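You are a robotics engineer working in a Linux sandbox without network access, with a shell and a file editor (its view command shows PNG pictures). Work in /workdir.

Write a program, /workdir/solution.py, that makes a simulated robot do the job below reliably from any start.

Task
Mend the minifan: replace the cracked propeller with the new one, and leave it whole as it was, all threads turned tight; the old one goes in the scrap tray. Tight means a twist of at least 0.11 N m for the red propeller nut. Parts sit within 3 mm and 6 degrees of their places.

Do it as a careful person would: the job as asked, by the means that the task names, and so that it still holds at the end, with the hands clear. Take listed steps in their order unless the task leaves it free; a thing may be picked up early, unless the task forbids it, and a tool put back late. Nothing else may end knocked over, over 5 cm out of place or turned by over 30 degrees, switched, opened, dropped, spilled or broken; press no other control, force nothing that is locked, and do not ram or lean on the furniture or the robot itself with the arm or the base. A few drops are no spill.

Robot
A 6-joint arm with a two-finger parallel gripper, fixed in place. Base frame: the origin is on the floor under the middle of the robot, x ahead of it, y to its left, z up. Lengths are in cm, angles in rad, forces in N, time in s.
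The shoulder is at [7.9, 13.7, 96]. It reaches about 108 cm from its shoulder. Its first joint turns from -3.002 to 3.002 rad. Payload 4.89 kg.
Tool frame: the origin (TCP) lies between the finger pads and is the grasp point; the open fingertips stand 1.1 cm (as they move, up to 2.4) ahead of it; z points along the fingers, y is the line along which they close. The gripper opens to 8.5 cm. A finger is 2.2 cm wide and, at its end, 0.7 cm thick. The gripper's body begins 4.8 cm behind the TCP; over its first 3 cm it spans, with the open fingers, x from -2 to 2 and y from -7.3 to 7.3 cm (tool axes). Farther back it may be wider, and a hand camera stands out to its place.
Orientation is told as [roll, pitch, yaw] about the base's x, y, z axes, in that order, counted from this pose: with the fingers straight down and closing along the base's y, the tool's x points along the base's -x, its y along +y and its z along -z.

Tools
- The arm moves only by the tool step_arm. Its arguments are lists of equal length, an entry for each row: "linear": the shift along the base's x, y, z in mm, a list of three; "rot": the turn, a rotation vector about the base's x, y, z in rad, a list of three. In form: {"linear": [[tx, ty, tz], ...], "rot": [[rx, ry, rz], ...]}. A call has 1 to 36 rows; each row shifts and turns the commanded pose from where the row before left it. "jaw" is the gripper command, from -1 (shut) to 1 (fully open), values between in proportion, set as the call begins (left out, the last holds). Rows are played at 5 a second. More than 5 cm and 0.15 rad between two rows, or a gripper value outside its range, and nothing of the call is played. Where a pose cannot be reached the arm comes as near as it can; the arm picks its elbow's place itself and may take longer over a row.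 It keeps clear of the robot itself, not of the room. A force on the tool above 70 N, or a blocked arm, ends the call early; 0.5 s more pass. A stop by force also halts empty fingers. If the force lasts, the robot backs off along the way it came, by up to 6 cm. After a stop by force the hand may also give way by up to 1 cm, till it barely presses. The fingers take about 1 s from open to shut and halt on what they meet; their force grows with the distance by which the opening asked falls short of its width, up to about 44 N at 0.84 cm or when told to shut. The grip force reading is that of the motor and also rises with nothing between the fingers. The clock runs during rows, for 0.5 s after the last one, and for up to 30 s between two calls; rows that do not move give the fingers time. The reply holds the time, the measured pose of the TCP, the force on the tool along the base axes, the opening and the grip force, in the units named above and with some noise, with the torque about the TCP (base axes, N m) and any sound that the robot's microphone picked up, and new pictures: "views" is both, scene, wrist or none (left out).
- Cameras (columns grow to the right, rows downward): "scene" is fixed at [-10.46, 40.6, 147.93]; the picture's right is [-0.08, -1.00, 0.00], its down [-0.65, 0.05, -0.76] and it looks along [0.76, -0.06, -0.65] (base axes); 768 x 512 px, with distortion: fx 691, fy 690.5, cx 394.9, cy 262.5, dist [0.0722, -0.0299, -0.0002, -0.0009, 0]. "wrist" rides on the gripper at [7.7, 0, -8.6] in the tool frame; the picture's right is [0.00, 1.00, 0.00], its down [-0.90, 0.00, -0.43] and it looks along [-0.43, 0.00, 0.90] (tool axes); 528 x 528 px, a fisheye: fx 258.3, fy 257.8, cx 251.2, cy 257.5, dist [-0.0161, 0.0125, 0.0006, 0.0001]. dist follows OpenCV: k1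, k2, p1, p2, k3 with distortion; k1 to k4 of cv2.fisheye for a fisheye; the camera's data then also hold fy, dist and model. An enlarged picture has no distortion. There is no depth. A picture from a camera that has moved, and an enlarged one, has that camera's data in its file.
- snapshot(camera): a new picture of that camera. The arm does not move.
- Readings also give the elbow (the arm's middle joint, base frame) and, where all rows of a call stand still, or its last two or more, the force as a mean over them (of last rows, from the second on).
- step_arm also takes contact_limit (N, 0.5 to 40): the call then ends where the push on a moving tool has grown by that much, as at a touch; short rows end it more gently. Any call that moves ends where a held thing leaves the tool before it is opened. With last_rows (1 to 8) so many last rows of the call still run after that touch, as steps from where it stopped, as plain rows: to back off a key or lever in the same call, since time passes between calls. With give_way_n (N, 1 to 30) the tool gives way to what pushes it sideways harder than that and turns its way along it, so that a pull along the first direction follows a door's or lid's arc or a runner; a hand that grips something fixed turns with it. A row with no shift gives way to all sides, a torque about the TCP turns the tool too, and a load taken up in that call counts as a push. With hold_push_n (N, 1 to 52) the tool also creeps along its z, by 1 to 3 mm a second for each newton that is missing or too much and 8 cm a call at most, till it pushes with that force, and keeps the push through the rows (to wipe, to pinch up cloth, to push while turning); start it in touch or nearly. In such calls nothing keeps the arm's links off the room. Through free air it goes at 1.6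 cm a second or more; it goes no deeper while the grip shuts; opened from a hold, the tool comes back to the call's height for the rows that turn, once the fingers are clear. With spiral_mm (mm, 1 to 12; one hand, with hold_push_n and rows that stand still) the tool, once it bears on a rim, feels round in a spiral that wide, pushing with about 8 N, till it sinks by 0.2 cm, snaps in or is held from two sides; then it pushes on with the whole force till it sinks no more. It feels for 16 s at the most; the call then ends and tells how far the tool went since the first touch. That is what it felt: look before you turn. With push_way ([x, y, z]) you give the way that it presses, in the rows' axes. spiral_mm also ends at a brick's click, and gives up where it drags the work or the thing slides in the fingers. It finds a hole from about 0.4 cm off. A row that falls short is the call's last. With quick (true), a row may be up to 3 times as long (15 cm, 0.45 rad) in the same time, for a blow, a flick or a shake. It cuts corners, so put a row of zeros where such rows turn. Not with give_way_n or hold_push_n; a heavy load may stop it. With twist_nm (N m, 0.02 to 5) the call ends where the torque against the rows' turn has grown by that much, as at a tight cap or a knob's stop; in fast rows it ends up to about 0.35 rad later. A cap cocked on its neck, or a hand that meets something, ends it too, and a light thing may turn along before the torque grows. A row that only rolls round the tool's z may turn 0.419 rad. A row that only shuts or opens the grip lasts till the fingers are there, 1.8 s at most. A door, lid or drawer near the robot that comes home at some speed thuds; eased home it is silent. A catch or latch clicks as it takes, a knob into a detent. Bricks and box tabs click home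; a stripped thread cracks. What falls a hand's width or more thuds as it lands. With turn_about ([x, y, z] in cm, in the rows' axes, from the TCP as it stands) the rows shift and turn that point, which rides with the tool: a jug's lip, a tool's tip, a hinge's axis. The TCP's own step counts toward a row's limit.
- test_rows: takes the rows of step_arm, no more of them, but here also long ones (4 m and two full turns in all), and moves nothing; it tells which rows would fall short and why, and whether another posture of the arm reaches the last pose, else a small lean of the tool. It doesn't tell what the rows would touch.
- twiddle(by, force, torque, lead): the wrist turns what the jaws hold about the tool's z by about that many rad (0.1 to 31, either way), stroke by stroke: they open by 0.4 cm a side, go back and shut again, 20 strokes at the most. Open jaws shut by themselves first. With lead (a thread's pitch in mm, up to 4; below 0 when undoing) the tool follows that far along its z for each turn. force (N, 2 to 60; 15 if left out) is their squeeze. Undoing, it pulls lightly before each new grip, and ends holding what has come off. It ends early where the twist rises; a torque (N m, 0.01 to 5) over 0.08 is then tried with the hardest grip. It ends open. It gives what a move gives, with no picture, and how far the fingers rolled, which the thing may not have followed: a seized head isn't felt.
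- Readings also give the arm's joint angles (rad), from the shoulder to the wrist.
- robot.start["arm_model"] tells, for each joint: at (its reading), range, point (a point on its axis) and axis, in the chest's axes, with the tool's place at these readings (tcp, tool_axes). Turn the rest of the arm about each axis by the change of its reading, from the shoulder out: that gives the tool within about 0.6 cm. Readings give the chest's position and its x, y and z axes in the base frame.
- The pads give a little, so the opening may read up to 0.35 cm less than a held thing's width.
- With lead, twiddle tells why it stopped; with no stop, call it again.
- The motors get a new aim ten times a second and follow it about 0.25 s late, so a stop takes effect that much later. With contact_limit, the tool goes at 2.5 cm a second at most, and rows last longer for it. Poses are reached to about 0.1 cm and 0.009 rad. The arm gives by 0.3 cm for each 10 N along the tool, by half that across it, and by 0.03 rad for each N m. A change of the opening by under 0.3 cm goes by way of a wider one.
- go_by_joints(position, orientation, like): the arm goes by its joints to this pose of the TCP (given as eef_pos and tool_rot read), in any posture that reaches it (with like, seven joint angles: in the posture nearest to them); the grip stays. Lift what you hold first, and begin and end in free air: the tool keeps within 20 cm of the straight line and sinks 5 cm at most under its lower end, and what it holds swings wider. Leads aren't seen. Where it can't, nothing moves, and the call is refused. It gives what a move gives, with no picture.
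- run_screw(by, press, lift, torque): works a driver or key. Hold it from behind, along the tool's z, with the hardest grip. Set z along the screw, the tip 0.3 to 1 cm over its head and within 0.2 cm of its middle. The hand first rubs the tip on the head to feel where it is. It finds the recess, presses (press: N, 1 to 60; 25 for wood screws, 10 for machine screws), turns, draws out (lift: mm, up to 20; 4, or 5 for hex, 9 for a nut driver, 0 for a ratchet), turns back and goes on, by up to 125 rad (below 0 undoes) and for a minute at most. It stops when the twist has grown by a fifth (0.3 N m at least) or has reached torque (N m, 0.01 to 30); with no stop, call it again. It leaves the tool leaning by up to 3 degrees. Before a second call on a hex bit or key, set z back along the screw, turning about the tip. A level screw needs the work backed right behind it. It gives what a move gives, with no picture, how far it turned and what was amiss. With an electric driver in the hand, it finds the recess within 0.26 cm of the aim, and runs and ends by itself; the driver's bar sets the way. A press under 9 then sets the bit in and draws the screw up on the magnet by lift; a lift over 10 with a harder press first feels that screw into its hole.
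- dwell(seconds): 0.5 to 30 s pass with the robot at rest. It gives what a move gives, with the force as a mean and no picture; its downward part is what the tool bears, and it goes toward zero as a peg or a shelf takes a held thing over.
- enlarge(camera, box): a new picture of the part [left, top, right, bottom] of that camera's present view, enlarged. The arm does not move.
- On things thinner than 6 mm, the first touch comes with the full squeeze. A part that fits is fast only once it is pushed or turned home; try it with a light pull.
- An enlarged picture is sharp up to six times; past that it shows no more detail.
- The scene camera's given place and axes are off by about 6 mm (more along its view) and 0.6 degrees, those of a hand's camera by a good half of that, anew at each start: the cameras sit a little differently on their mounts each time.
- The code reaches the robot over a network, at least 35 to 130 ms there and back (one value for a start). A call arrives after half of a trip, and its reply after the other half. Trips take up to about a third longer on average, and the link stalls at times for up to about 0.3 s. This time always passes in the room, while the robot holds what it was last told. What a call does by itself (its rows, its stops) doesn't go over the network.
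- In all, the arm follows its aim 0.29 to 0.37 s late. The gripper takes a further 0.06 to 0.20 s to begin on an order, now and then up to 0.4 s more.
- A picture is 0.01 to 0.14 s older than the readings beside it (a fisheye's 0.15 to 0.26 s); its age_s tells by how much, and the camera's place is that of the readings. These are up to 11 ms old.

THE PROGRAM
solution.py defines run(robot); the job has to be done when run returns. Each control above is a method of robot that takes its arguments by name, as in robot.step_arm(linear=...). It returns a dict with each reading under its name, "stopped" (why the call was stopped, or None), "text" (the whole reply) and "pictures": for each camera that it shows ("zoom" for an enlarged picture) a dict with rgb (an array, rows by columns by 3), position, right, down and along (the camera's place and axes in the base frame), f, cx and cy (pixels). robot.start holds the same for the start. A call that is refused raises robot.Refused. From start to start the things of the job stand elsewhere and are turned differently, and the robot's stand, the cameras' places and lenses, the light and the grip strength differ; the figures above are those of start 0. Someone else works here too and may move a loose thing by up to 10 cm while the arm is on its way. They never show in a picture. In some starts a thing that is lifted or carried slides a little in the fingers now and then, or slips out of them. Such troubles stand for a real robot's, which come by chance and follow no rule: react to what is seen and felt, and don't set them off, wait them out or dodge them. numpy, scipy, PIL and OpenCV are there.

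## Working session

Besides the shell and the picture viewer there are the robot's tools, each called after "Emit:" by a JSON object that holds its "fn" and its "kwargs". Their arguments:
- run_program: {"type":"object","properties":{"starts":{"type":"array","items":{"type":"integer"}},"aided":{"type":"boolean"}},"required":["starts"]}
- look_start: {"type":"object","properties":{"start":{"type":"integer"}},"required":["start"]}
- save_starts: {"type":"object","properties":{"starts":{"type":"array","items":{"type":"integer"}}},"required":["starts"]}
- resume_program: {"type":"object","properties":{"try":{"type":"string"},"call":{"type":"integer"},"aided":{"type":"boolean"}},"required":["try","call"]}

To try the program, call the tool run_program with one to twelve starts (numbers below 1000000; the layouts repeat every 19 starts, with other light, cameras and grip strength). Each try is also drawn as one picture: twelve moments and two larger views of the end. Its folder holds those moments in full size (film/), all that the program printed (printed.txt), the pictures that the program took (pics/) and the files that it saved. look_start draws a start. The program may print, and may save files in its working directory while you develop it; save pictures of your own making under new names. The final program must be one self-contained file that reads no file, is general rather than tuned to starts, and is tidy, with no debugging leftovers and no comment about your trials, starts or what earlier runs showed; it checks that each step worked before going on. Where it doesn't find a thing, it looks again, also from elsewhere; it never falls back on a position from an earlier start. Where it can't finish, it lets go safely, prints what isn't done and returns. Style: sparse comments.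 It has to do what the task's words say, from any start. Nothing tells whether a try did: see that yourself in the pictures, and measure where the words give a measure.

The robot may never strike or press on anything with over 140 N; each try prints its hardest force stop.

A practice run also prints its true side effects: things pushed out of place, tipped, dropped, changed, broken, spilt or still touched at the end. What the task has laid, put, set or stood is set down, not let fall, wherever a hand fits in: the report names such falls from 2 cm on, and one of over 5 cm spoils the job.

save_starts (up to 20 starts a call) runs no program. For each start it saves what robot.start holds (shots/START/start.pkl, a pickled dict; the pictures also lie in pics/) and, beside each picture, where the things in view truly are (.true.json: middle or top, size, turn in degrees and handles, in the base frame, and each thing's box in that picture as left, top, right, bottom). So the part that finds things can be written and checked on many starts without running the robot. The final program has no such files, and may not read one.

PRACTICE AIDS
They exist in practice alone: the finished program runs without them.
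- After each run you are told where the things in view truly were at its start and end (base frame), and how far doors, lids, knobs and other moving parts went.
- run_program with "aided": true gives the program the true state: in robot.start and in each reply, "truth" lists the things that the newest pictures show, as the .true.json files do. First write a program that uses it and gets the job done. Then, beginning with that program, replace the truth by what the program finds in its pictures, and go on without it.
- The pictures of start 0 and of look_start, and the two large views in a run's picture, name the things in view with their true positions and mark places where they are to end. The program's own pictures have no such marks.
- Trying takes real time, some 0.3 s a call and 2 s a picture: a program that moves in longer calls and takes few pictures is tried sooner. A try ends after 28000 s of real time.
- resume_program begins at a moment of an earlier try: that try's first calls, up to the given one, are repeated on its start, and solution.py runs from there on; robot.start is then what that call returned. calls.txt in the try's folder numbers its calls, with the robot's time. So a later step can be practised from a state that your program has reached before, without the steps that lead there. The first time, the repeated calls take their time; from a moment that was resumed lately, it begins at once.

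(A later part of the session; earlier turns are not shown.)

```bash
cd /workdir; ls; ls dev2; cat dev2/build.sh; wc -l dev2/p*.py; ls runs | tail -20
```

```text
dev
dev2
dev2_old
pics
runs
shots
solution.py
start0
blade.npy
build.sh
core.py
ld.py
mount1.npy
mount2.npy
old.py
p1_vision.py
p2_arm.py
p3_job.py
p4_dev.py
pv.py
t1.py
t10.py
t11.py
t12.py
t13.py
t14.py
t15.py
t2.py
t3.py
t4.py
t5.py
t6.py
t7.py
t8.py
t9.py
u1.py
u10.py
u11.py
u12.py
u13.py
u14.py
u15.py
u16.py
u17.py
u18.py
u19.py
u2.py
u20.py
u21.py
u22.py
u3.py
u4.py
u5.py
u6.py
u7.py
u8.py
u9.py
v0.py
x1.py
x2.py
x3.py
x4.py
x5.py
x6.py
x_drop.py
# build.sh [final | statefile experiment.py]
cd /workdir/dev2
cat p1_vision.py p2_arm.py p3_job.py > core.py
if [ "$1" = final ]; then cp core.py ../solution.py; else cat core.py p4_dev.py > ../solution.py; fi
if [ -n "$2" ]; then (echo "_STATE = $(cat $1)"; cat $2) >> ../solution.py; fi
python -c "import ast;ast.parse(open('../solution.py').read())"; wc -l core.py
  455 dev2/p1_vision.py
  126 dev2/p2_arm.py
  656 dev2/p3_job.py
   99 dev2/p4_dev.py
    8 dev2/pv.py
 1344 total
012_start4
013_start5
014_start5
015_start5
016_start11
016_start12
016_start6
016_start7
016_start8
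016_start9
017_start9
018_start9
019_start9
020_start9
021_start7
022_start7
023_start7
024_start9
025_start6
026_start6
```

```bash
cd /workdir/dev2; cat p1_vision.py
```

```text
"""Replaces the cracked propeller of a minifan. Lengths are in cm, angles in rad."""
from dataclasses import dataclass

import cv2
import numpy as np
from scipy import ndimage
from scipy.spatial.transform import Rotation

UP = np.array([0.0, 0.0, 1.0])


class Mishap(Exception):
    """A step went wrong and has to be begun again."""


# ---------------------------------------------------------------- geometry

def unit(vectors):
    return vectors / (np.linalg.norm(vectors, axis=-1, keepdims=True) + 1e-12)


def flat(vectors):
    return vectors * [1, 1, 0]


def span(a, b):
    return np.linalg.norm(flat(a - b), axis=-1)


def heading(angle):
    return np.stack([np.cos(angle), np.sin(angle), np.zeros_like(angle)], -1)


def wrap(angle, period=2 * np.pi):
    return (angle + period / 2) % period - period / 2


def turned(vector):
    return Rotation.from_rotvec(vector).as_matrix()


class Pose:
    def __init__(self, place, turn=np.eye(3)):
        self.place, self.turn = np.array(place, float), turn

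    @staticmethod
    def of(place, yaw=0.0, lean=np.zeros(3)):
        return Pose(place, turned(lean) @ turned(UP * yaw))

    def __call__(self, points):
        return points @ self.turn.T + self.place

    def __matmul__(self, other):
        return Pose(self(other.place), self.turn @ other.turn)

    def local(self, points):
        return (points - self.place) @ self.turn

    def inverse(self):
        return Pose(-self.place @ self.turn, self.turn.T)

    def shifted(self, vector):
        return Pose(self.place + vector, self.turn)

    @property
    def axis(self):
        return self.turn[:, 2]

    @property
    def lean(self):
        """The rotation vector that tips the vertical onto the axis."""
        about = np.cross(UP, self.axis)
        return unit(about) * np.arctan2(np.linalg.norm(about), self.axis[2])

    @property
    def tilt(self):
        return np.arccos(np.clip(self.axis[2], -1, 1))

    @property
    def yaw(self):
        x, y, _ = turned(-self.lean) @ self.turn[:, 0]
        return np.arctan2(y, x)


def tipped(angle):
    return Pose(np.zeros(3), turned([0, angle, 0]))


# ---------------------------------------------------------------- the things
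# A shape's origin is the middle of its top. An edge point holds its place,
# its tangent and the normals of the two faces that meet there.

def circle(radius, count=48):
    return radius * heading(np.linspace(0, 2 * np.pi, count, endpoint=False))


def lathe(profile, corners, count=72):
    """The edges at some corners of a round part's (radius, height) profile."""
    out, profile = circle(1, count), np.array(profile, float)
    normals = [dr * UP - dz * out for dr, dz in unit(np.diff(profile, axis=0))]
    return np.concatenate([
        np.stack([profile[i, 0] * out + profile[i, 1] * UP, np.cross(UP, out), normals[i - 1], normals[i]], 1)
        for i in corners])


def flanks(profile, step=0.13, count=19):
    """The edges down the sides of a round part, which is taken to be faceted."""
    out, edges = circle(1, count), []
    for (r, z), (dr, dz) in zip(profile, np.diff(profile, axis=0)):
        faces = [unit(dr * UP - dz * out @ turned(UP * side * np.pi / count)) for side in (-1, 1)]
        edges += [np.stack([(r + share * dr) * out + (z + share * dz) * UP, unit(dr * out + dz * UP), *faces], 1)
                  for share in np.arange(0.5, np.hypot(dr, dz) / step) * step / np.hypot(dr, dz)]
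    return np.concatenate(edges)


def sheet(border, shares, thickness=0.0):
    """The edges of a sheet with a clockwise border."""
    steps = np.diff(border, axis=0)
    along = unit(steps)
    out = unit(np.cross(UP, along))
    top = np.cross(along, out)
    return np.stack([np.stack([border[:-1] + share * steps - depth * UP, along, out, face], 1)
                     for share in shares for depth, face in ((0, top), (thickness, -top))], 1).reshape(-1, 4, 3)


@dataclass(eq=False)
class Shape:
    name: str
    edges: list             # pairs of a colour and edge points
    plan: list              # polygons of the view from above
    depth: float            # of that view under the top
    height: float
    radius: float
    period: float = 0.0     # the turn after which it looks the same; 0 for round things
    width: float = 0.0      # between the fingers
    bites: tuple = (0, 0)   # how far the fingers can reach over its top and over its bottom
    rests: tuple = (0,)     # the tilts at which it can lie, best first

    @property
    def colour(self):
        return self.edges[0][0]

    @property
    def points(self):
        ends = [circle(self.width / 2, 12) - UP * depth for depth in (0, self.height)]
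        return np.concatenate([*(edges[::2, 0] for _, edges in self.edges), *ends])

    def yaws(self, step):
        return np.arange(0, self.period or step, step)

    def flipped(self, pose):
        return pose @ Pose(-UP * self.height) @ tipped(np.pi)

    def rolled(self, pose, yaw, lean):
        """Another attitude with the same middle."""
        return Pose.of(pose(-UP * self.depth), yaw, lean) @ Pose(UP * self.depth)

    def drawn(self, cell, yaw=0.0):
        half = int((np.abs(np.concatenate(self.plan)).max() * 1.42 + 2) / cell)
        mask = np.zeros((2 * half + 1,) * 2, np.uint8)
        for polygon in self.plan:
            corners = (polygon @ turned(UP * yaw).T)[:, :2] / cell + half
            cv2.fillPoly(mask, [np.int32(corners * 16)], 1, shift=4)
        return mask


BLADE = np.array([
    (-0.48, 1.86, -0.8), (-1.16, 2.65, -0.8), (-2.04, 3.25, -0.83), (-3.13, 3.84, -0.83), (-3.62, 4.3, -0.83),
    (-3.6, 4.62, -0.84), (-3.41, 5.19, -0.92), (-2.87, 5.83, -1.06), (-1.98, 6.33, -1.21), (-0.97, 6.57, -1.36),
    (0.0, 6.65, -1.51), (1.06, 6.56, -1.65), (2.0, 6.26, -1.78), (2.78, 5.75, -1.9), (3.21, 5.12, -2.01),
    (3.52, 4.05, -2.07), (3.37, 3.38, -2.1), (2.96, 2.81, -2.1), (2.25, 2.21, -2.1), (1.4, 1.55, -2.1)])
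BLADES = [BLADE @ turned(UP * k * 2 * np.pi / 3).T for k in range(3)]
BLADE_EDGES = np.concatenate([sheet(blade, (0.25, 0.75), 0.25) for blade in BLADES])
TRAY_RIM = np.array([(-8.25, 9.5, 0), (8.25, 9.5, 0), (8.25, -9.5, 0), (-8.25, -9.5, 0), (-8.25, 9.5, 0)])
KNOB_PROFILE = [(0, 0), (2.1, 0), (2.2, -0.1), (2.2, -1.2), (0, -1.2)]
RIM_PROFILE = [(8.2, -3.3), (8.57, -3.38), (8.43, -4.25), (8.2, -4.25)]
NUT_PROFILE = [(0, 0.07), (0.54, 0.07), (1.24, -0.27), (1.37, -0.9), (1.3, -1.88), (0, -1.88)]
NUT_EDGES = np.vstack([lathe(NUT_PROFILE, (1, 2, 3, 4)), flanks(NUT_PROFILE[1:-1])])
RING_PROFILE = [(7.77, -2.66), (7.85, -0.55), (8.2, -0.55), (8.47, -1.1), (8.2, -2.66), (7.77, -2.66), (7.85, -0.55)]


def propeller(name, colour, rests):
    return Shape(name, [(colour, BLADE_EDGES)], [*BLADES, circle(1.7)], depth=1.4, height=2.4, radius=6.7,
                 period=2 * np.pi / 3, width=3.4, bites=(0.8, 0), rests=rests)


KNOB = Shape('guard knob', [('blue', lathe(KNOB_PROFILE, (1, 2)))], [circle(2.2)], depth=0.3, height=1.2, radius=2.2)
GUARD = Shape('guard', [('blue', lathe(KNOB_PROFILE, (1, 2, 3))), ('pale', lathe(RIM_PROFILE, (1, 2)))], KNOB.plan,
              depth=0.3, height=4.4, radius=8.5, width=4.4, bites=(1.2, 0))
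NUT = Shape('nut', [('red', NUT_EDGES)], [circle(1.3)], depth=0.9, height=1.9, radius=1.3,
            width=2.6, bites=(1.5, 1.5), rests=(0, np.pi / 2, -np.pi / 2, np.pi))
OLD = propeller('cracked propeller', 'slate', (0, np.pi))
NEW = propeller('new propeller', 'blue', (0,))
TRAY = Shape('scrap tray', [('pale', sheet(TRAY_RIM, np.linspace(0.1, 0.9, 24)))], [TRAY_RIM],
             depth=0.3, height=2.2, radius=12.6, period=np.pi)
FAN = Shape('fan', [('pale', lathe(RING_PROFILE, (2, 3, 5), 120))],
            [np.concatenate([circle(8.3), circle(8.3)[:1], circle(7.3)[:1], circle(7.3)[::-1]])],
            depth=1.3, height=11.1, radius=8.5)


# ---------------------------------------------------------------- pictures

def ramp(values, low, high):
    return np.clip((values - low) / (high - low), 0, 1)


def finger_reach(width):
    """How far the fingertips stand ahead of the grasp point."""
    return 2.4 - 1.3 * (max(width - 1.2, 0) / 7.3) ** 2.3


@dataclass
class Tuning:
    """What is learnt about a camera: its error on the mount, and the blueness of the wood and the knob."""
    mount: np.ndarray
    wood: float = -0.2
    blue: float = 0.5


class View:
    """A picture with its camera and, for the wrist's, the hand and its load."""

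    def __init__(self, picture, tuning, hand=None, width=0.0, load=None):
        self.picture, self.tuning, self.hand, self.width, self.load = picture, tuning, hand, width, load
        self.given = Pose(picture['position'], np.array([picture[k] for k in ('right', 'down', 'along')], float).T)
        r, g, b = cv2.split(cv2.GaussianBlur(picture['rgb'].astype(np.float32), (0, 0), 0.8))
        total = r + g + b + 30
        self.blueness, self.straw, self.light = (2 * b - r - g) / total, (2 * g - r - b) / total, np.log(total)
        self.redness = np.tanh(0.25 - 6 * self.straw)       # saturates, since red fades on grazing faces

    @property
    def camera(self):
        return self.given @ Pose(self.tuning.mount[:3], turned(self.tuning.mount[3:]))

    def project(self, points):
        lens = self.picture
        x, y, z = np.moveaxis(self.camera.local(points), -1, 0)
        if lens.get('model') == 'fisheye':
            radius = np.hypot(x, y) + 1e-9
            angle = np.arctan2(radius, z)
            scale = np.where(angle < 1.12, angle * np.polyval([*lens['dist'][::-1], 1], angle ** 2), 9) / radius
        else:
            z = np.maximum(z, 1e-3)
            k1, k2 = lens['dist'][:2] if lens.get('model') == 'radial' else (0, 0)
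            square = np.minimum((x * x + y * y) / z ** 2, 1)
            scale = (1 + k1 * square + k2 * square ** 2) / z
        return np.stack([lens['cx'] + lens['f'] * x * scale, lens['cy'] + lens.get('fy', lens['f']) * y * scale], -1)

    def hidden(self, points):
        """Which points lie behind the hand or its load."""
        if self.hand is None:
            return np.zeros(points.shape[:-1], bool)
        eye, ends = self.hand.local(self.camera.place), self.hand.local(points)
        hidden = np.zeros(points.shape[:-1], bool)
        for plane in (-2.0, -1.2, -0.4, 0.4, 1.2):
            share = (plane - eye[0]) / np.maximum(ends[..., :1] - eye[0], plane - eye[0])
            x, y, z = np.moveaxis(eye + share * (ends - eye), -1, 0)
            aside, over = np.abs(y) - self.width / 2, z + finger_reach(self.width)
            pad = (x > -1.25) & (aside > -0.15) & (over > -0.2)
            link = (x > -2.05) & (z > np.clip(1.6 - 1.5 * aside, 1.6, 4.4))
            hidden |= (pad | link) & (aside < 1.1 + 0.5 * over)
        if self.load:
            shape, pose = self.load
            eye, ends = pose.local(self.camera.place), pose.local(points)
            share = (eye[2] + 0.7 * shape.height) / np.maximum(eye[2] - ends[..., 2:], 1e-3)
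            hidden |= span(eye + share * (ends - eye), 0) < shape.radius + 0.8
        return hidden

    def sample(self, image, points):
        """An image's values at a grid of points, NaN where they aren't seen."""
        pixels = np.clip(self.project(points), -9, 9999).astype(np.float32)
        values = cv2.remap(image, pixels, None, cv2.INTER_LINEAR, borderValue=np.nan)
        return np.where(self.hidden(points), np.nan, values)

    def tint(self, colour):
        if colour == 'red':
            return self.redness
        return (self.blueness - self.tuning.wood) / (self.tuning.blue - self.tuning.wood)


# Per colour: the least step of tint at an edge, where the tint sets in, and where it gives out.
COLOURS = {'blue': (0.2, (0.55, 0.8), (8, 9)), 'red': (0.2, (0.5, 0.8), (8, 9)),
           'slate': (0.07, (0.24, 0.36), (0.62, 0.8)), 'pale': (0.04, (0.03, 0.14), (0.4, 0.6))}

# How far a fit may move a pose along and about three axes.
LYING = [1, 1, 1e-3, 1e-3, 1e-3, 0.2]
STANDING = [3, 3, 3, 1e-3, 1e-3, 0.2]
LOOSE = [2, 2, 2, 0.4, 0.4, 0.4]
SLID = [0.3, 0.02, 0.3, 1e-3, 1e-3, 0.02]
SWUNG = [0.3, 0.1, 0.3, 0.1, 0.2, 0.02]


def likeness(tint, colour):
    _, onset, end = COLOURS[colour]
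    return ramp(tint, *onset) - ramp(tint, *end)


def outline(view, edges, pose):
    """The edge points at which one face looks toward the camera and the other away."""
    sight = edges[:, :1] - pose.local(view.camera.place)
    return edges[np.prod(np.sum(edges[:, 2:] * sight, 2), 1) < 0]


def measure(view, colour, edges, pose, reach):
    """Seeks an outline in a view: its points, normals, offsets, whether found, and a pixel's size."""
    edges = outline(view, edges, pose)
    points = pose(edges[:, 0])
    tangents, first, second = np.moveaxis(edges[:, 1:] @ pose.turn.T, 1, 0)
    sight = points - view.camera.place
    pixel = np.median(np.linalg.norm(sight, axis=1)) / view.picture['f']
    normals = unit(np.cross(tangents, sight))
    normals *= np.sign(np.sum(normals * (first + second), 1))[:, None]
    step = max(0.6 * pixel, reach / 25)
    count, inset = int(reach / step) + 2, int(0.3 / step) + 3
    offsets = step * np.arange(-count - inset, count + 4)
    tint = view.sample(view.tint(colour), points[:, None] + normals[:, None] * offsets[:, None])
    seen = np.isfinite(tint[:, -count - 7:-count]).all(1)
    tint, offsets = tint[seen], offsets[inset:-3]
    drop = np.nan_to_num(tint[:, inset - 3:-6] - tint[:, inset + 3:])
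    fitting = np.nan_to_num(likeness(tint[:, :len(offsets)], colour)) > (0 if colour != 'pale' else -1)
    peak = np.clip(np.argmax(np.minimum(drop, 6 * COLOURS[colour][0]) * fitting
                             * np.exp(-0.5 * (offsets / (count * step)) ** 2), 1), 1, len(offsets) - 2)
    rows = np.arange(len(peak))
    near = np.clip(peak[:, None] + np.arange(-4, 5), 0, len(offsets) - 1)
    weights = np.maximum(drop[rows[:, None], near] - 0.6 * drop[rows[:, None], near].max(1, keepdims=True), 1e-9)
    found = (drop[rows, peak] > COLOURS[colour][0]) & fitting[rows, peak]
    return points[seen], normals[seen], np.sum(weights * offsets[near], 1) / weights.sum(1), found, pixel


def robust_step(slopes, offsets, weights, scale, spread, drift):
    """A least-squares step that discounts stray edges; spread and drift describe the prior."""
    prior = 1 / np.asarray(spread) ** 2
    step = np.zeros(len(prior))
    for width in (3, 1, 0.5, 0.35, 0.35, 0.35):
        trust = weights / (1 + ((offsets - slopes @ step) / (scale * width)) ** 2) ** 2
        step = np.linalg.solve(slopes.T @ (slopes * trust[:, None]) + np.diag(prior),
                               slopes.T @ (trust * offsets) - prior * drift)
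    return step


def fit(views, shape, pose, spread, reach, frame=np.eye(3), rough=False):
    """Fits a shape's pose to views, spread being the leeway along and about the frame's axes.

    Gives the pose and the share of its outline that the views bear out.
    """
    drift = np.zeros(6)
    for reach in np.geomspace(reach, 0.15, 5)[[0, 0, 1, 2, 3] if rough else [0, 0, 1, 2, 3, 4, 4]]:
        slopes, offsets, weights, matches = [], [], [], []
        for colour, edges in shape.edges:
            edges, match = edges[::3 if rough else 1], []
            for view in views:
                points, normals, offset, found, pixel = measure(view, colour, edges, pose, reach)
                slopes.append(np.hstack([normals @ frame, np.cross(points - pose.place, normals) @ frame]))
                offsets.append(offset)
                weights.append(found / (0.04 + 2 * pixel) ** 2)
                match.extend(found & (np.abs(offset) < 0.07 + pixel))
            matches.append(np.sum(match) / max(len(match), 0.35 * len(outline(view, edges, pose))))
        step = robust_step(np.vstack(slopes), np.hstack(offsets), np.hstack(weights), reach, spread, drift)
        drift += step
        pose = Pose(pose.place + frame @ step[:3], turned(frame @ step[3:]) @ pose.turn)
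    return pose, np.mean(matches)


def ranked(fits):
    return sorted(fits, key=lambda pair: -pair[1])


def fit_any_way_up(views, shape, guess):
    """Fits a thing from all attitudes, unless it plainly lies as guessed."""
    first = fit(views, shape, guess, LOOSE, 2.0)
    if first[1] > 0.85:
        return first
    starts = [shape.rolled(guess, yaw, lean) for tilt in np.linspace(0, np.pi, 8)
              for lean in circle(tilt, 1 + int(13 * np.sin(tilt))) for yaw in shape.yaws(0.35)]
    rough = ranked(fit(views, shape, start, LOOSE, 2.0, rough=True) for start in starts)
    best = ranked(fit(views, shape, pose, LOOSE, 1.0) for pose, _ in rough[:12])[0]
    return best if best[1] > first[1] + 0.05 else first


def shows_hole(view, pose):
    """Whether there is a dark spot near the middle of a pose's top face."""
    spots = ground(np.zeros(3), 0.35, 0.07, 0).reshape(-1, 1, 3)
    inner, outer = (view.sample(view.light, pose(spots + circle(radius, 16))) for radius in (0.12, 0.5))
    return np.nan_to_num(np.percentile(outer, 15, axis=1) - inner.mean(1)).max() > 0.15


def ground(centre, half, cell, height):
    ticks = np.arange(-half, half + cell / 2, cell)
    x, y = np.meshgrid(centre[0] + ticks, centre[1] + ticks)
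    return np.stack([x, y, np.full_like(x, height)], -1)


def candidates(views, shape, centre, half, tops, count=3):
    """Upright poses at which a shape's plan best matches the views, trying its top at several heights."""
    cell = max(0.25 if shape.radius < 9 else 0.5, half / 160)
    yaws, kernels = shape.yaws(0.15), []
    for yaw in yaws:
        inside = shape.drawn(cell, yaw)
        gap = ndimage.distance_transform_edt(inside == 0) * cell
        around = (gap > 0.3) & (gap < 1.6)
        kernels.append(np.float32(inside / inside.sum() - around / around.sum()))
    peaks = []
    for top in tops:
        grid = ground(centre, half, cell, top - shape.depth)
        maps = np.array([likeness(view.sample(view.tint(shape.colour), grid), shape.colour) for view in views])
        plan = np.float32((np.nansum(maps, 0) + 0.03) / (np.isfinite(maps).sum(0) + 0.1))
        scores = np.array([cv2.filter2D(plan, -1, kernel) for kernel in kernels])
        best = scores.max(0)
        for i, j in np.argwhere((best > 0.25) & (best == ndimage.maximum_filter(best, int(4 / cell)))):
            peaks.append((best[i, j], Pose.of(grid[i, j] + UP * shape.depth, yaws[scores[:, i, j].argmax()])))
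    chosen = []
    for _, pose in sorted(peaks, key=lambda peak: -peak[0]):
        if len(chosen) < count and all(np.linalg.norm(pose.place - other.place) > 3.5 for other in chosen):
            chosen.append(pose)
    return chosen


def calibrate(views, knob):
    """Finds the knob's place together with the error of the views' common camera mount."""
    tuning, (colour, edges) = views[0].tuning, KNOB.edges[0]
    spread = [9, 9, 9, 0.4, 0.4, 0.4, 0.008, 0.008, 0.008]
    for reach in (1.2, 0.9, 0.5, 0.3, 0.2, 0.15, 0.15):
        slopes, offsets, found = [], [], []
        for view in views:
            points, normals, offset, match, _ = measure(view, colour, edges, Pose(knob), reach)
            camera = view.camera
            slopes.append(np.hstack([normals, -normals @ camera.turn,
                                     np.cross(normals, points - camera.place) @ camera.turn]))
            offsets.append(offset)
            found.append(match)
        offsets, found = np.hstack(offsets), np.hstack(found)
        step = robust_step(np.vstack(slopes), offsets, found / 0.04 ** 2, reach, spread, np.r_[0, 0, 0, tuning.mount])
        knob, tuning.mount = knob + step[:3], tuning.mount + step[3:]
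    return knob, np.sum(found & (np.abs(offsets) < 0.06)) / max(len(found), 20 * len(views))


def find_board(view, fan):
    """The board under the fan as a pose and half sizes, and the places of whatever else lies on it."""
    grid = ground(fan, 50, 0.5, fan[2] - FAN.height)
    away, straw = span(grid, fan), view.sample(cv2.blur(view.straw, (3, 3)), grid)
    tint, red = view.sample(view.tint('blue'), grid), view.sample(view.redness, grid) > 0.8
    wood = (tint < 0.12) & ~red
    if np.sum(wood & (away < 30)) < 2000:
        raise Mishap('no wood is seen around the fan')
    low, high = np.percentile(straw[wood & (away < 30)], [25, 75])
    labels, _ = ndimage.label(ndimage.binary_opening(wood & (straw > low + min(0.015, (high - low) / 2)), iterations=2))
    mask = np.isin(labels, 1 + np.flatnonzero(np.bincount(labels[away < 20])[1:] > 60))
    if mask.sum() < 1500:
        raise Mishap('the board under the fan is not seen')
    centre, sizes, degrees = cv2.minAreaRect(np.float32(grid[mask][:, :2]))
    board = Pose.of([*centre, grid[0, 0, 2]], np.radians(degrees + 90 * (sizes[1] > sizes[0])))
    halves = np.sort(sizes)[::-1] / 2
    inside = (np.abs(board.local(grid)[..., :2]) < halves - 1).all(-1)
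    clutter = ndimage.binary_opening((tint > 0.33) | red) & inside & (away > 2 * FAN.radius)
    return board, halves, grid[::2, ::2][clutter[::2, ::2]]
```

```bash
cd /workdir/dev2; cat p2_arm.py; cat p4_dev.py
```

```text
# ---------------------------------------------------------------- the arm

GIVE = 0.05             # cm for each N that the hand presses with


def hand_balls(opening):
    """Balls that enclose the hand, as places in its frame and radii."""
    side = [(x, opening / 2 + 0.35, 0.55 - finger_reach(opening), 0.55) for x in (-0.6, 0.6)]
    side = np.array([*side, (0, opening / 2 + 1.2, 1.6, 1.4), (0, 5.3, 5.2, 2.1)])
    return np.vstack([side, side * [1, -1, 1, 1], (0, 0, 9.5, 4.6), (-7.7, 0, 9.5, 3.4), (0, 0, 16, 5), (0, 0, 23, 6.5)])


class Arm:
    """Moves the hand, whose frame has z up along the fingers and y across them."""

    def __init__(self, robot):
        self.robot, self.reading = robot, robot.start
        self.aim, self.doubt = self.pose, 1.0
        model = robot.start['arm_model']
        points, axes = np.array(model['point']), np.array(model['axis'])
        self.pivot = points[0] + robot.start['chest position']
        self.aside = (points[6] - points[0]) @ axes[1]
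        self.length = np.linalg.norm(np.cross(np.diff(points[[1, 3, 4]], axis=0), axes[1]), axis=1).sum()
        self.link = abs((points[6] - points[4]) @ axes[5])
        self.wrist = abs((points[5] - model['tcp']) @ axes[6])

    @property
    def pose(self):
        return Pose(self.reading['eef_pos'], Rotation.from_euler('xyz', self.reading['tool_rot']).as_matrix())

    @property
    def width(self):
        return self.reading['width']

    @property
    def twist(self):
        return self.reading['wrist_torque'][2]

    def heard(self, sound):
        return any(line.startswith('heard') and sound in line for line in self.reading['text'].splitlines())

    def bearing(self, places):
        """The yaw at which the last joint is in the middle of its range."""
        x, y, _ = np.moveaxis(places - self.pivot, -1, 0)
        return np.arctan2(y, x) - np.arcsin(self.aside / np.maximum(np.hypot(x, y), self.aside))

    def slack(self, places, axis=UP):
        """How much farther the arm could stretch."""
        wrists = places + self.wrist * axis
        out = heading(self.bearing(wrists))
        slope = np.arctan2(out @ axis, axis[2])
        return self.length - np.hypot(np.sum((wrists - self.pivot) * out, -1) - self.link * np.cos(slope),
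                                      wrists[..., 2] - self.pivot[2] + self.link * np.sin(slope))

    def within_reach(self, pose):
        place = pose.place.copy()
        while self.slack(place, pose.axis) < 0.15 and span(place, self.pivot) > 40:
            place -= 0.1 * unit(flat(place - self.pivot))
        return Pose(place, pose.turn)

    def follow(self, path, **options):
        """Goes through poses, one a row; tells whether it came to the end."""
        for first in range(0, len(path), 36):
            poses = [self.aim, *path[first:first + 36]]
            self.reading = self.robot.step_arm(
                linear=[(10 * (b.place - a.place)).tolist() for a, b in zip(poses, poses[1:])],
                rot=[Rotation.from_matrix(b.turn @ a.turn.T).as_rotvec().tolist() for a, b in zip(poses, poses[1:])],
                **options)
            self.update_aim(poses[0], poses[-1], 'hold_push_n' in options)
            if self.reading['stopped']:
                return False
        return True

    def update_aim(self, start, end, creeps):
        """Keeps track of the commanded pose, to which the rows are relative; the readings scatter about it."""
        measured, stopped = self.pose, self.reading['stopped'] or ''
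        if "row's line" in stopped:
            way = unit(end.place - start.place)
            end, self.doubt = Pose(start.place + way * (way @ (measured.place - start.place)), start.turn), 0.5
        elif stopped or 'out of reach' in self.reading['text']:
            end, self.doubt = measured, 0.5
        elif creeps:
            sunk = end.axis @ (end.place - measured.place + GIVE * np.array(self.reading['wrist_force']))
            end, self.doubt = end.shifted(-sunk * end.axis), 1.0
        elif np.linalg.norm(self.reading['wrist_force']) < 2:
            gain = self.doubt / (self.doubt + 1)
            turn = Rotation.from_matrix(measured.turn @ end.turn.T).as_rotvec()
            end = Pose(end.place + gain * (measured.place - end.place), turned(gain * turn) @ end.turn)
            self.doubt = gain + 0.01
        self.aim = end

    def move(self, goal, step=4.5, rest=0, **options):
        start, goal = self.aim, self.within_reach(goal)
        ends = np.array([[*pose.place, self.bearing(pose.place) + wrap(pose.yaw - self.bearing(pose.place)), *pose.lean]
                         for pose in (start, goal)])
        change = ends[1] - ends[0]
        count = int(max(np.linalg.norm(change[:3]) / step, (abs(change[3]) + np.linalg.norm(change[4:])) / 0.14)) + 1
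        path = [Pose.of(row[:3], row[3], row[4:]) for row in np.linspace(*ends, count + 1)[1:]]
        return self.follow(path + [goal] * rest, **options)

    def shift(self, vector, step=4.5, **options):
        return self.move(self.aim.shifted(vector), step, **options)

    def spin(self, angle, step, pitch=0.0, press=0.0, about=None, **options):
        """Turns about the hand's own axis or that of another pose, along a thread and pressing on it."""
        about = about or self.aim
        grip = about.inverse() @ self.aim
        path = [about @ Pose.of(UP * pitch * turn / (2 * np.pi), turn) @ grip
                for turn in np.linspace(0, angle, int(abs(angle) / step) + 2)]
        pressed = [pose.shifted(-UP * GIVE * press) for pose in path]
        arrived = self.follow([*pressed, path[-1]] if press else path[1:], **options)
        self.doubt = 1.0 if press else self.doubt
        return arrived

    def roll_to(self, angle):
        """Rolls the hand to that angle from the middle of the last joint's range."""
        self.spin(angle + self.reading['joint angles'][6], 0.4)

    def grip(self, opening):
        self.follow([self.aim], jaw=jaw(opening))


def jaw(opening):
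    return float(np.clip(opening / 4.25 - 1, -1, 1))


# ================================================================ DEV HOOKS
import pickle as _pk, sys as _sys, traceback as _tb
_S = dict(n=0, T={}, job=None, calls=0)
_N = {'guard': 'small wire guard', 'guard knob': 'small wire guard', 'nut': 'red propeller nut', 'cracked propeller': 'cracked propeller', 'new propeller': 'new propeller', 'fan': 'desk minifan', 'scrap tray': 'scrap tray'}
def _r(x, n=2): return str(np.round(np.asarray(x, float), n).tolist()).replace(' ', '')
def _who(skip=('follow', 'move', 'go', 'shift', 'lift', 'spin', 'grip', 'look', '<genexpr>', '<listcomp>', 'persist', 'ranked', 'mend', '<module>', 'run', '_run')):
    f, out = _sys._getframe(2), []
    while f and len(out) < 2:
        if f.f_code.co_name not in skip and not f.f_code.co_name.startswith('_'): out.append(f.f_code.co_name)
        f = f.f_back
    return '<'.join(out)
def _true(shape):
    t = _S['T'].get(_N[shape.name])
    if t is None: return None, None
    y = np.radians(t['yaw'] + 45)
    if shape is TRAY: return Pose.of(np.r_[t.get('top', t.get('centre'))[:2], 75.1], np.radians(t['yaw'])), 0
    c = np.r_[t['centre'][:2], t['foot_top_z'][1]]
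    if shape.period: c = c - turned(UP * y) @ [-.07, -.37, 0]
    return Pose.of(c, y), t['tilt']
def _err(shape, p):
    t, tilt = _true(shape)
    return '' if t is None else 'ERR %s truetilt %s' % (_r(p.place - t.place), tilt)
_follow, _look, _fit, _cal, _slide, _run = Arm.follow, Job.look, fit, calibrate, Job.check_slide, run
def _f(self, path, **o):
    ok = _follow(self, path, **o); l = self.reading
    x = [s for s in l['text'].split('\n') if s.startswith(('heard', 'out of')) or ('hold_push_n' in o and ':' in s and s.split(':')[0] not in l)]
    print('%6.1f %s n%d %s %s y%.2f e%s F%s T%.2f w%.2f %s %s' % (l['t'], _who(), len(path), ''.join(k[0] for k in o), _r(l['eef_pos']), self.pose.yaw, _r(self.pose.place - path[-1].place), _r(l['wrist_force'], 1), l['wrist_torque'][2], l['width'], (l['stopped'] or '')[11:(300 if 'spiral_mm' in o else 40)], ' '.join(x)[:200 if 'hold_push_n' in o else 50]))
    return ok
class _Robot:
    def __init__(s, r): s.r = r
    def __getattr__(s, k):
        f = getattr(s.r, k)
        if k in ('start', 'Refused'): return f
        def g(**kw):
            _S['calls'] += 1
            rep = f(**kw)
            if k in ('snapshot', 'enlarge'): _S['T'] = {t['name']: t for t in rep.get('truth', [])}
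            return rep
        return g
def _l(self, *a, **k):
    v = _look(self, *a, **k); _S['n'] += 1
    pic = dict(v.picture); pic['rgb'] = cv2.imencode('.png', pic['rgb'])[1]
    _pk.dump(dict(picture=pic, hand=(v.hand.place, v.hand.turn), width=v.width, truth=_S['T'], load=self.load and (self.load.name, self.in_hand.place, self.in_hand.turn), tuning=(self.tuning.mount, self.tuning.wood, self.tuning.blue)), open('%03d_%s.pkl' % (_S['n'], _who().replace('<', '-')), 'wb'))
    print('  PIC', _S['n'], _who())
    return v
def fit(views, shape, pose, spread, *a, **k):
    p, q = _fit(views, shape, pose, spread, *a, **k)
    if _who().split('<')[0] not in ('knob_guesses', 'uncover_old', 'fit_any_way_up', 'check_slide', 'survey') and (q > 0.4 or 'spot_on' not in _who()):
        print('    fit', _who(), shape.name, _r(p.place), 'moved', _r(p.place - pose.place), 'tilt %.1f q %.2f' % (np.degrees(p.tilt), q), _err(shape, p))
    return p, q
_any = fit_any_way_up
def fit_any_way_up(views, shape, pose):
    p, q = _any(views, shape, pose)
    print('    ANY', _who(), shape.name, _r(p.place), 'from', _r(pose.place, 1), 'axis', _r(p.axis), 'tilt %.1f q %.2f' % (np.degrees(p.tilt), q), _err(shape, p))
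    return p, q
def calibrate(views, knob):
    k, q = _cal(views, knob); t = views[0].tuning
    print('    CAL', _r(k), 'q %.2f' % q, _r(t.mount, 3), _r([t.wood, t.blue]), _err(GUARD, Pose(k)))
    return k, q
def _s(self):
    was = self.in_hand; _slide(self); h = self.arm.pose
    print('    SLIDE', self.load.name, _r(self.in_hand.place), 'tilt %.1f' % np.degrees(self.in_hand.tilt), 'was', _r(was.place), 'true', _true(self.load)[0] and _r(h.local(_true(self.load)[0].place)), _true(self.load)[1])
Arm.follow, Job.look, Job.check_slide = _f, _l, _s
_SH = {x.name: x for x in (GUARD, NUT, OLD, NEW, TRAY, FAN, KNOB)}
def _enc(x):
    if isinstance(x, Pose): return ('@P', x.place.tolist(), x.turn.tolist())
    if isinstance(x, Shape): return ('@S', x.name)
    if isinstance(x, np.ndarray): return ('@A', x.tolist(), x.shape)
    if isinstance(x, np.generic): return x.item()
    if isinstance(x, dict): return ('@D', [(_enc(k), _enc(v)) for k, v in x.items() if k not in ('rgb', 'pictures', 'truth', 'robot', 'arm', 'tuning', 'first_view')])
    if isinstance(x, (list, tuple, set)): return ('@L' if not isinstance(x, set) else '@E', [_enc(v) for v in x])
    return x
def _dec(x):
    if not isinstance(x, tuple): return x
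    return {'@P': lambda: Pose(x[1], np.array(x[2])), '@S': lambda: _SH[x[1]], '@A': lambda: np.array(x[1]).reshape(x[2]), '@D': lambda: {_dec(k): _dec(v) for k, v in x[1]}, '@L': lambda: [_dec(v) for v in x[1]], '@E': lambda: {_dec(v) for v in x[1]}}[x[0]]()
def _save(job, name):
    if _STATE and not _S.get('keep'): return print('STATE', _S['calls'], name)
    open('state_%d_%s.txt' % (_S['calls'], name), 'w').write(repr(_enc([_S['calls'], job.__dict__, job.arm.__dict__, job.tuning.__dict__, job.first_view.picture, job.first_view.hand])))
    print('STATE', _S['calls'], name)
def _restore(robot, text):
    _S['calls'], j, a, t, pic, hand = _dec(text)
    job, arm = Job.__new__(Job), Arm.__new__(Arm); arm.doubt = 0.2
    job.misses = []; job.__dict__.update(j); arm.__dict__.update(a); job.robot = arm.robot = robot; job.arm = arm; job.tuning = Tuning(**t)
    job.first_view = View(dict(pic, rgb=np.zeros((528, 528, 3), np.uint8)), job.tuning, hand)
    return job
def _wrap(name):
    f = getattr(Job, name)
    def _w(self, *a):
        _save(self, name); return f(self, *a)
    setattr(Job, name, _w)
for _n in ('mend', 'uncover_old', 'scrap_old', 'mount_new', 'start_nut', 'tighten_nut', 'mount_guard', 'withdraw'): _wrap(_n)
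_STATE = None
def run(robot):
    try:
        if _STATE: _experiment(_restore(_Robot(robot), _STATE))
        else: _run(_Robot(robot))
    except Exception: print(_tb.format_exc()); raise
```

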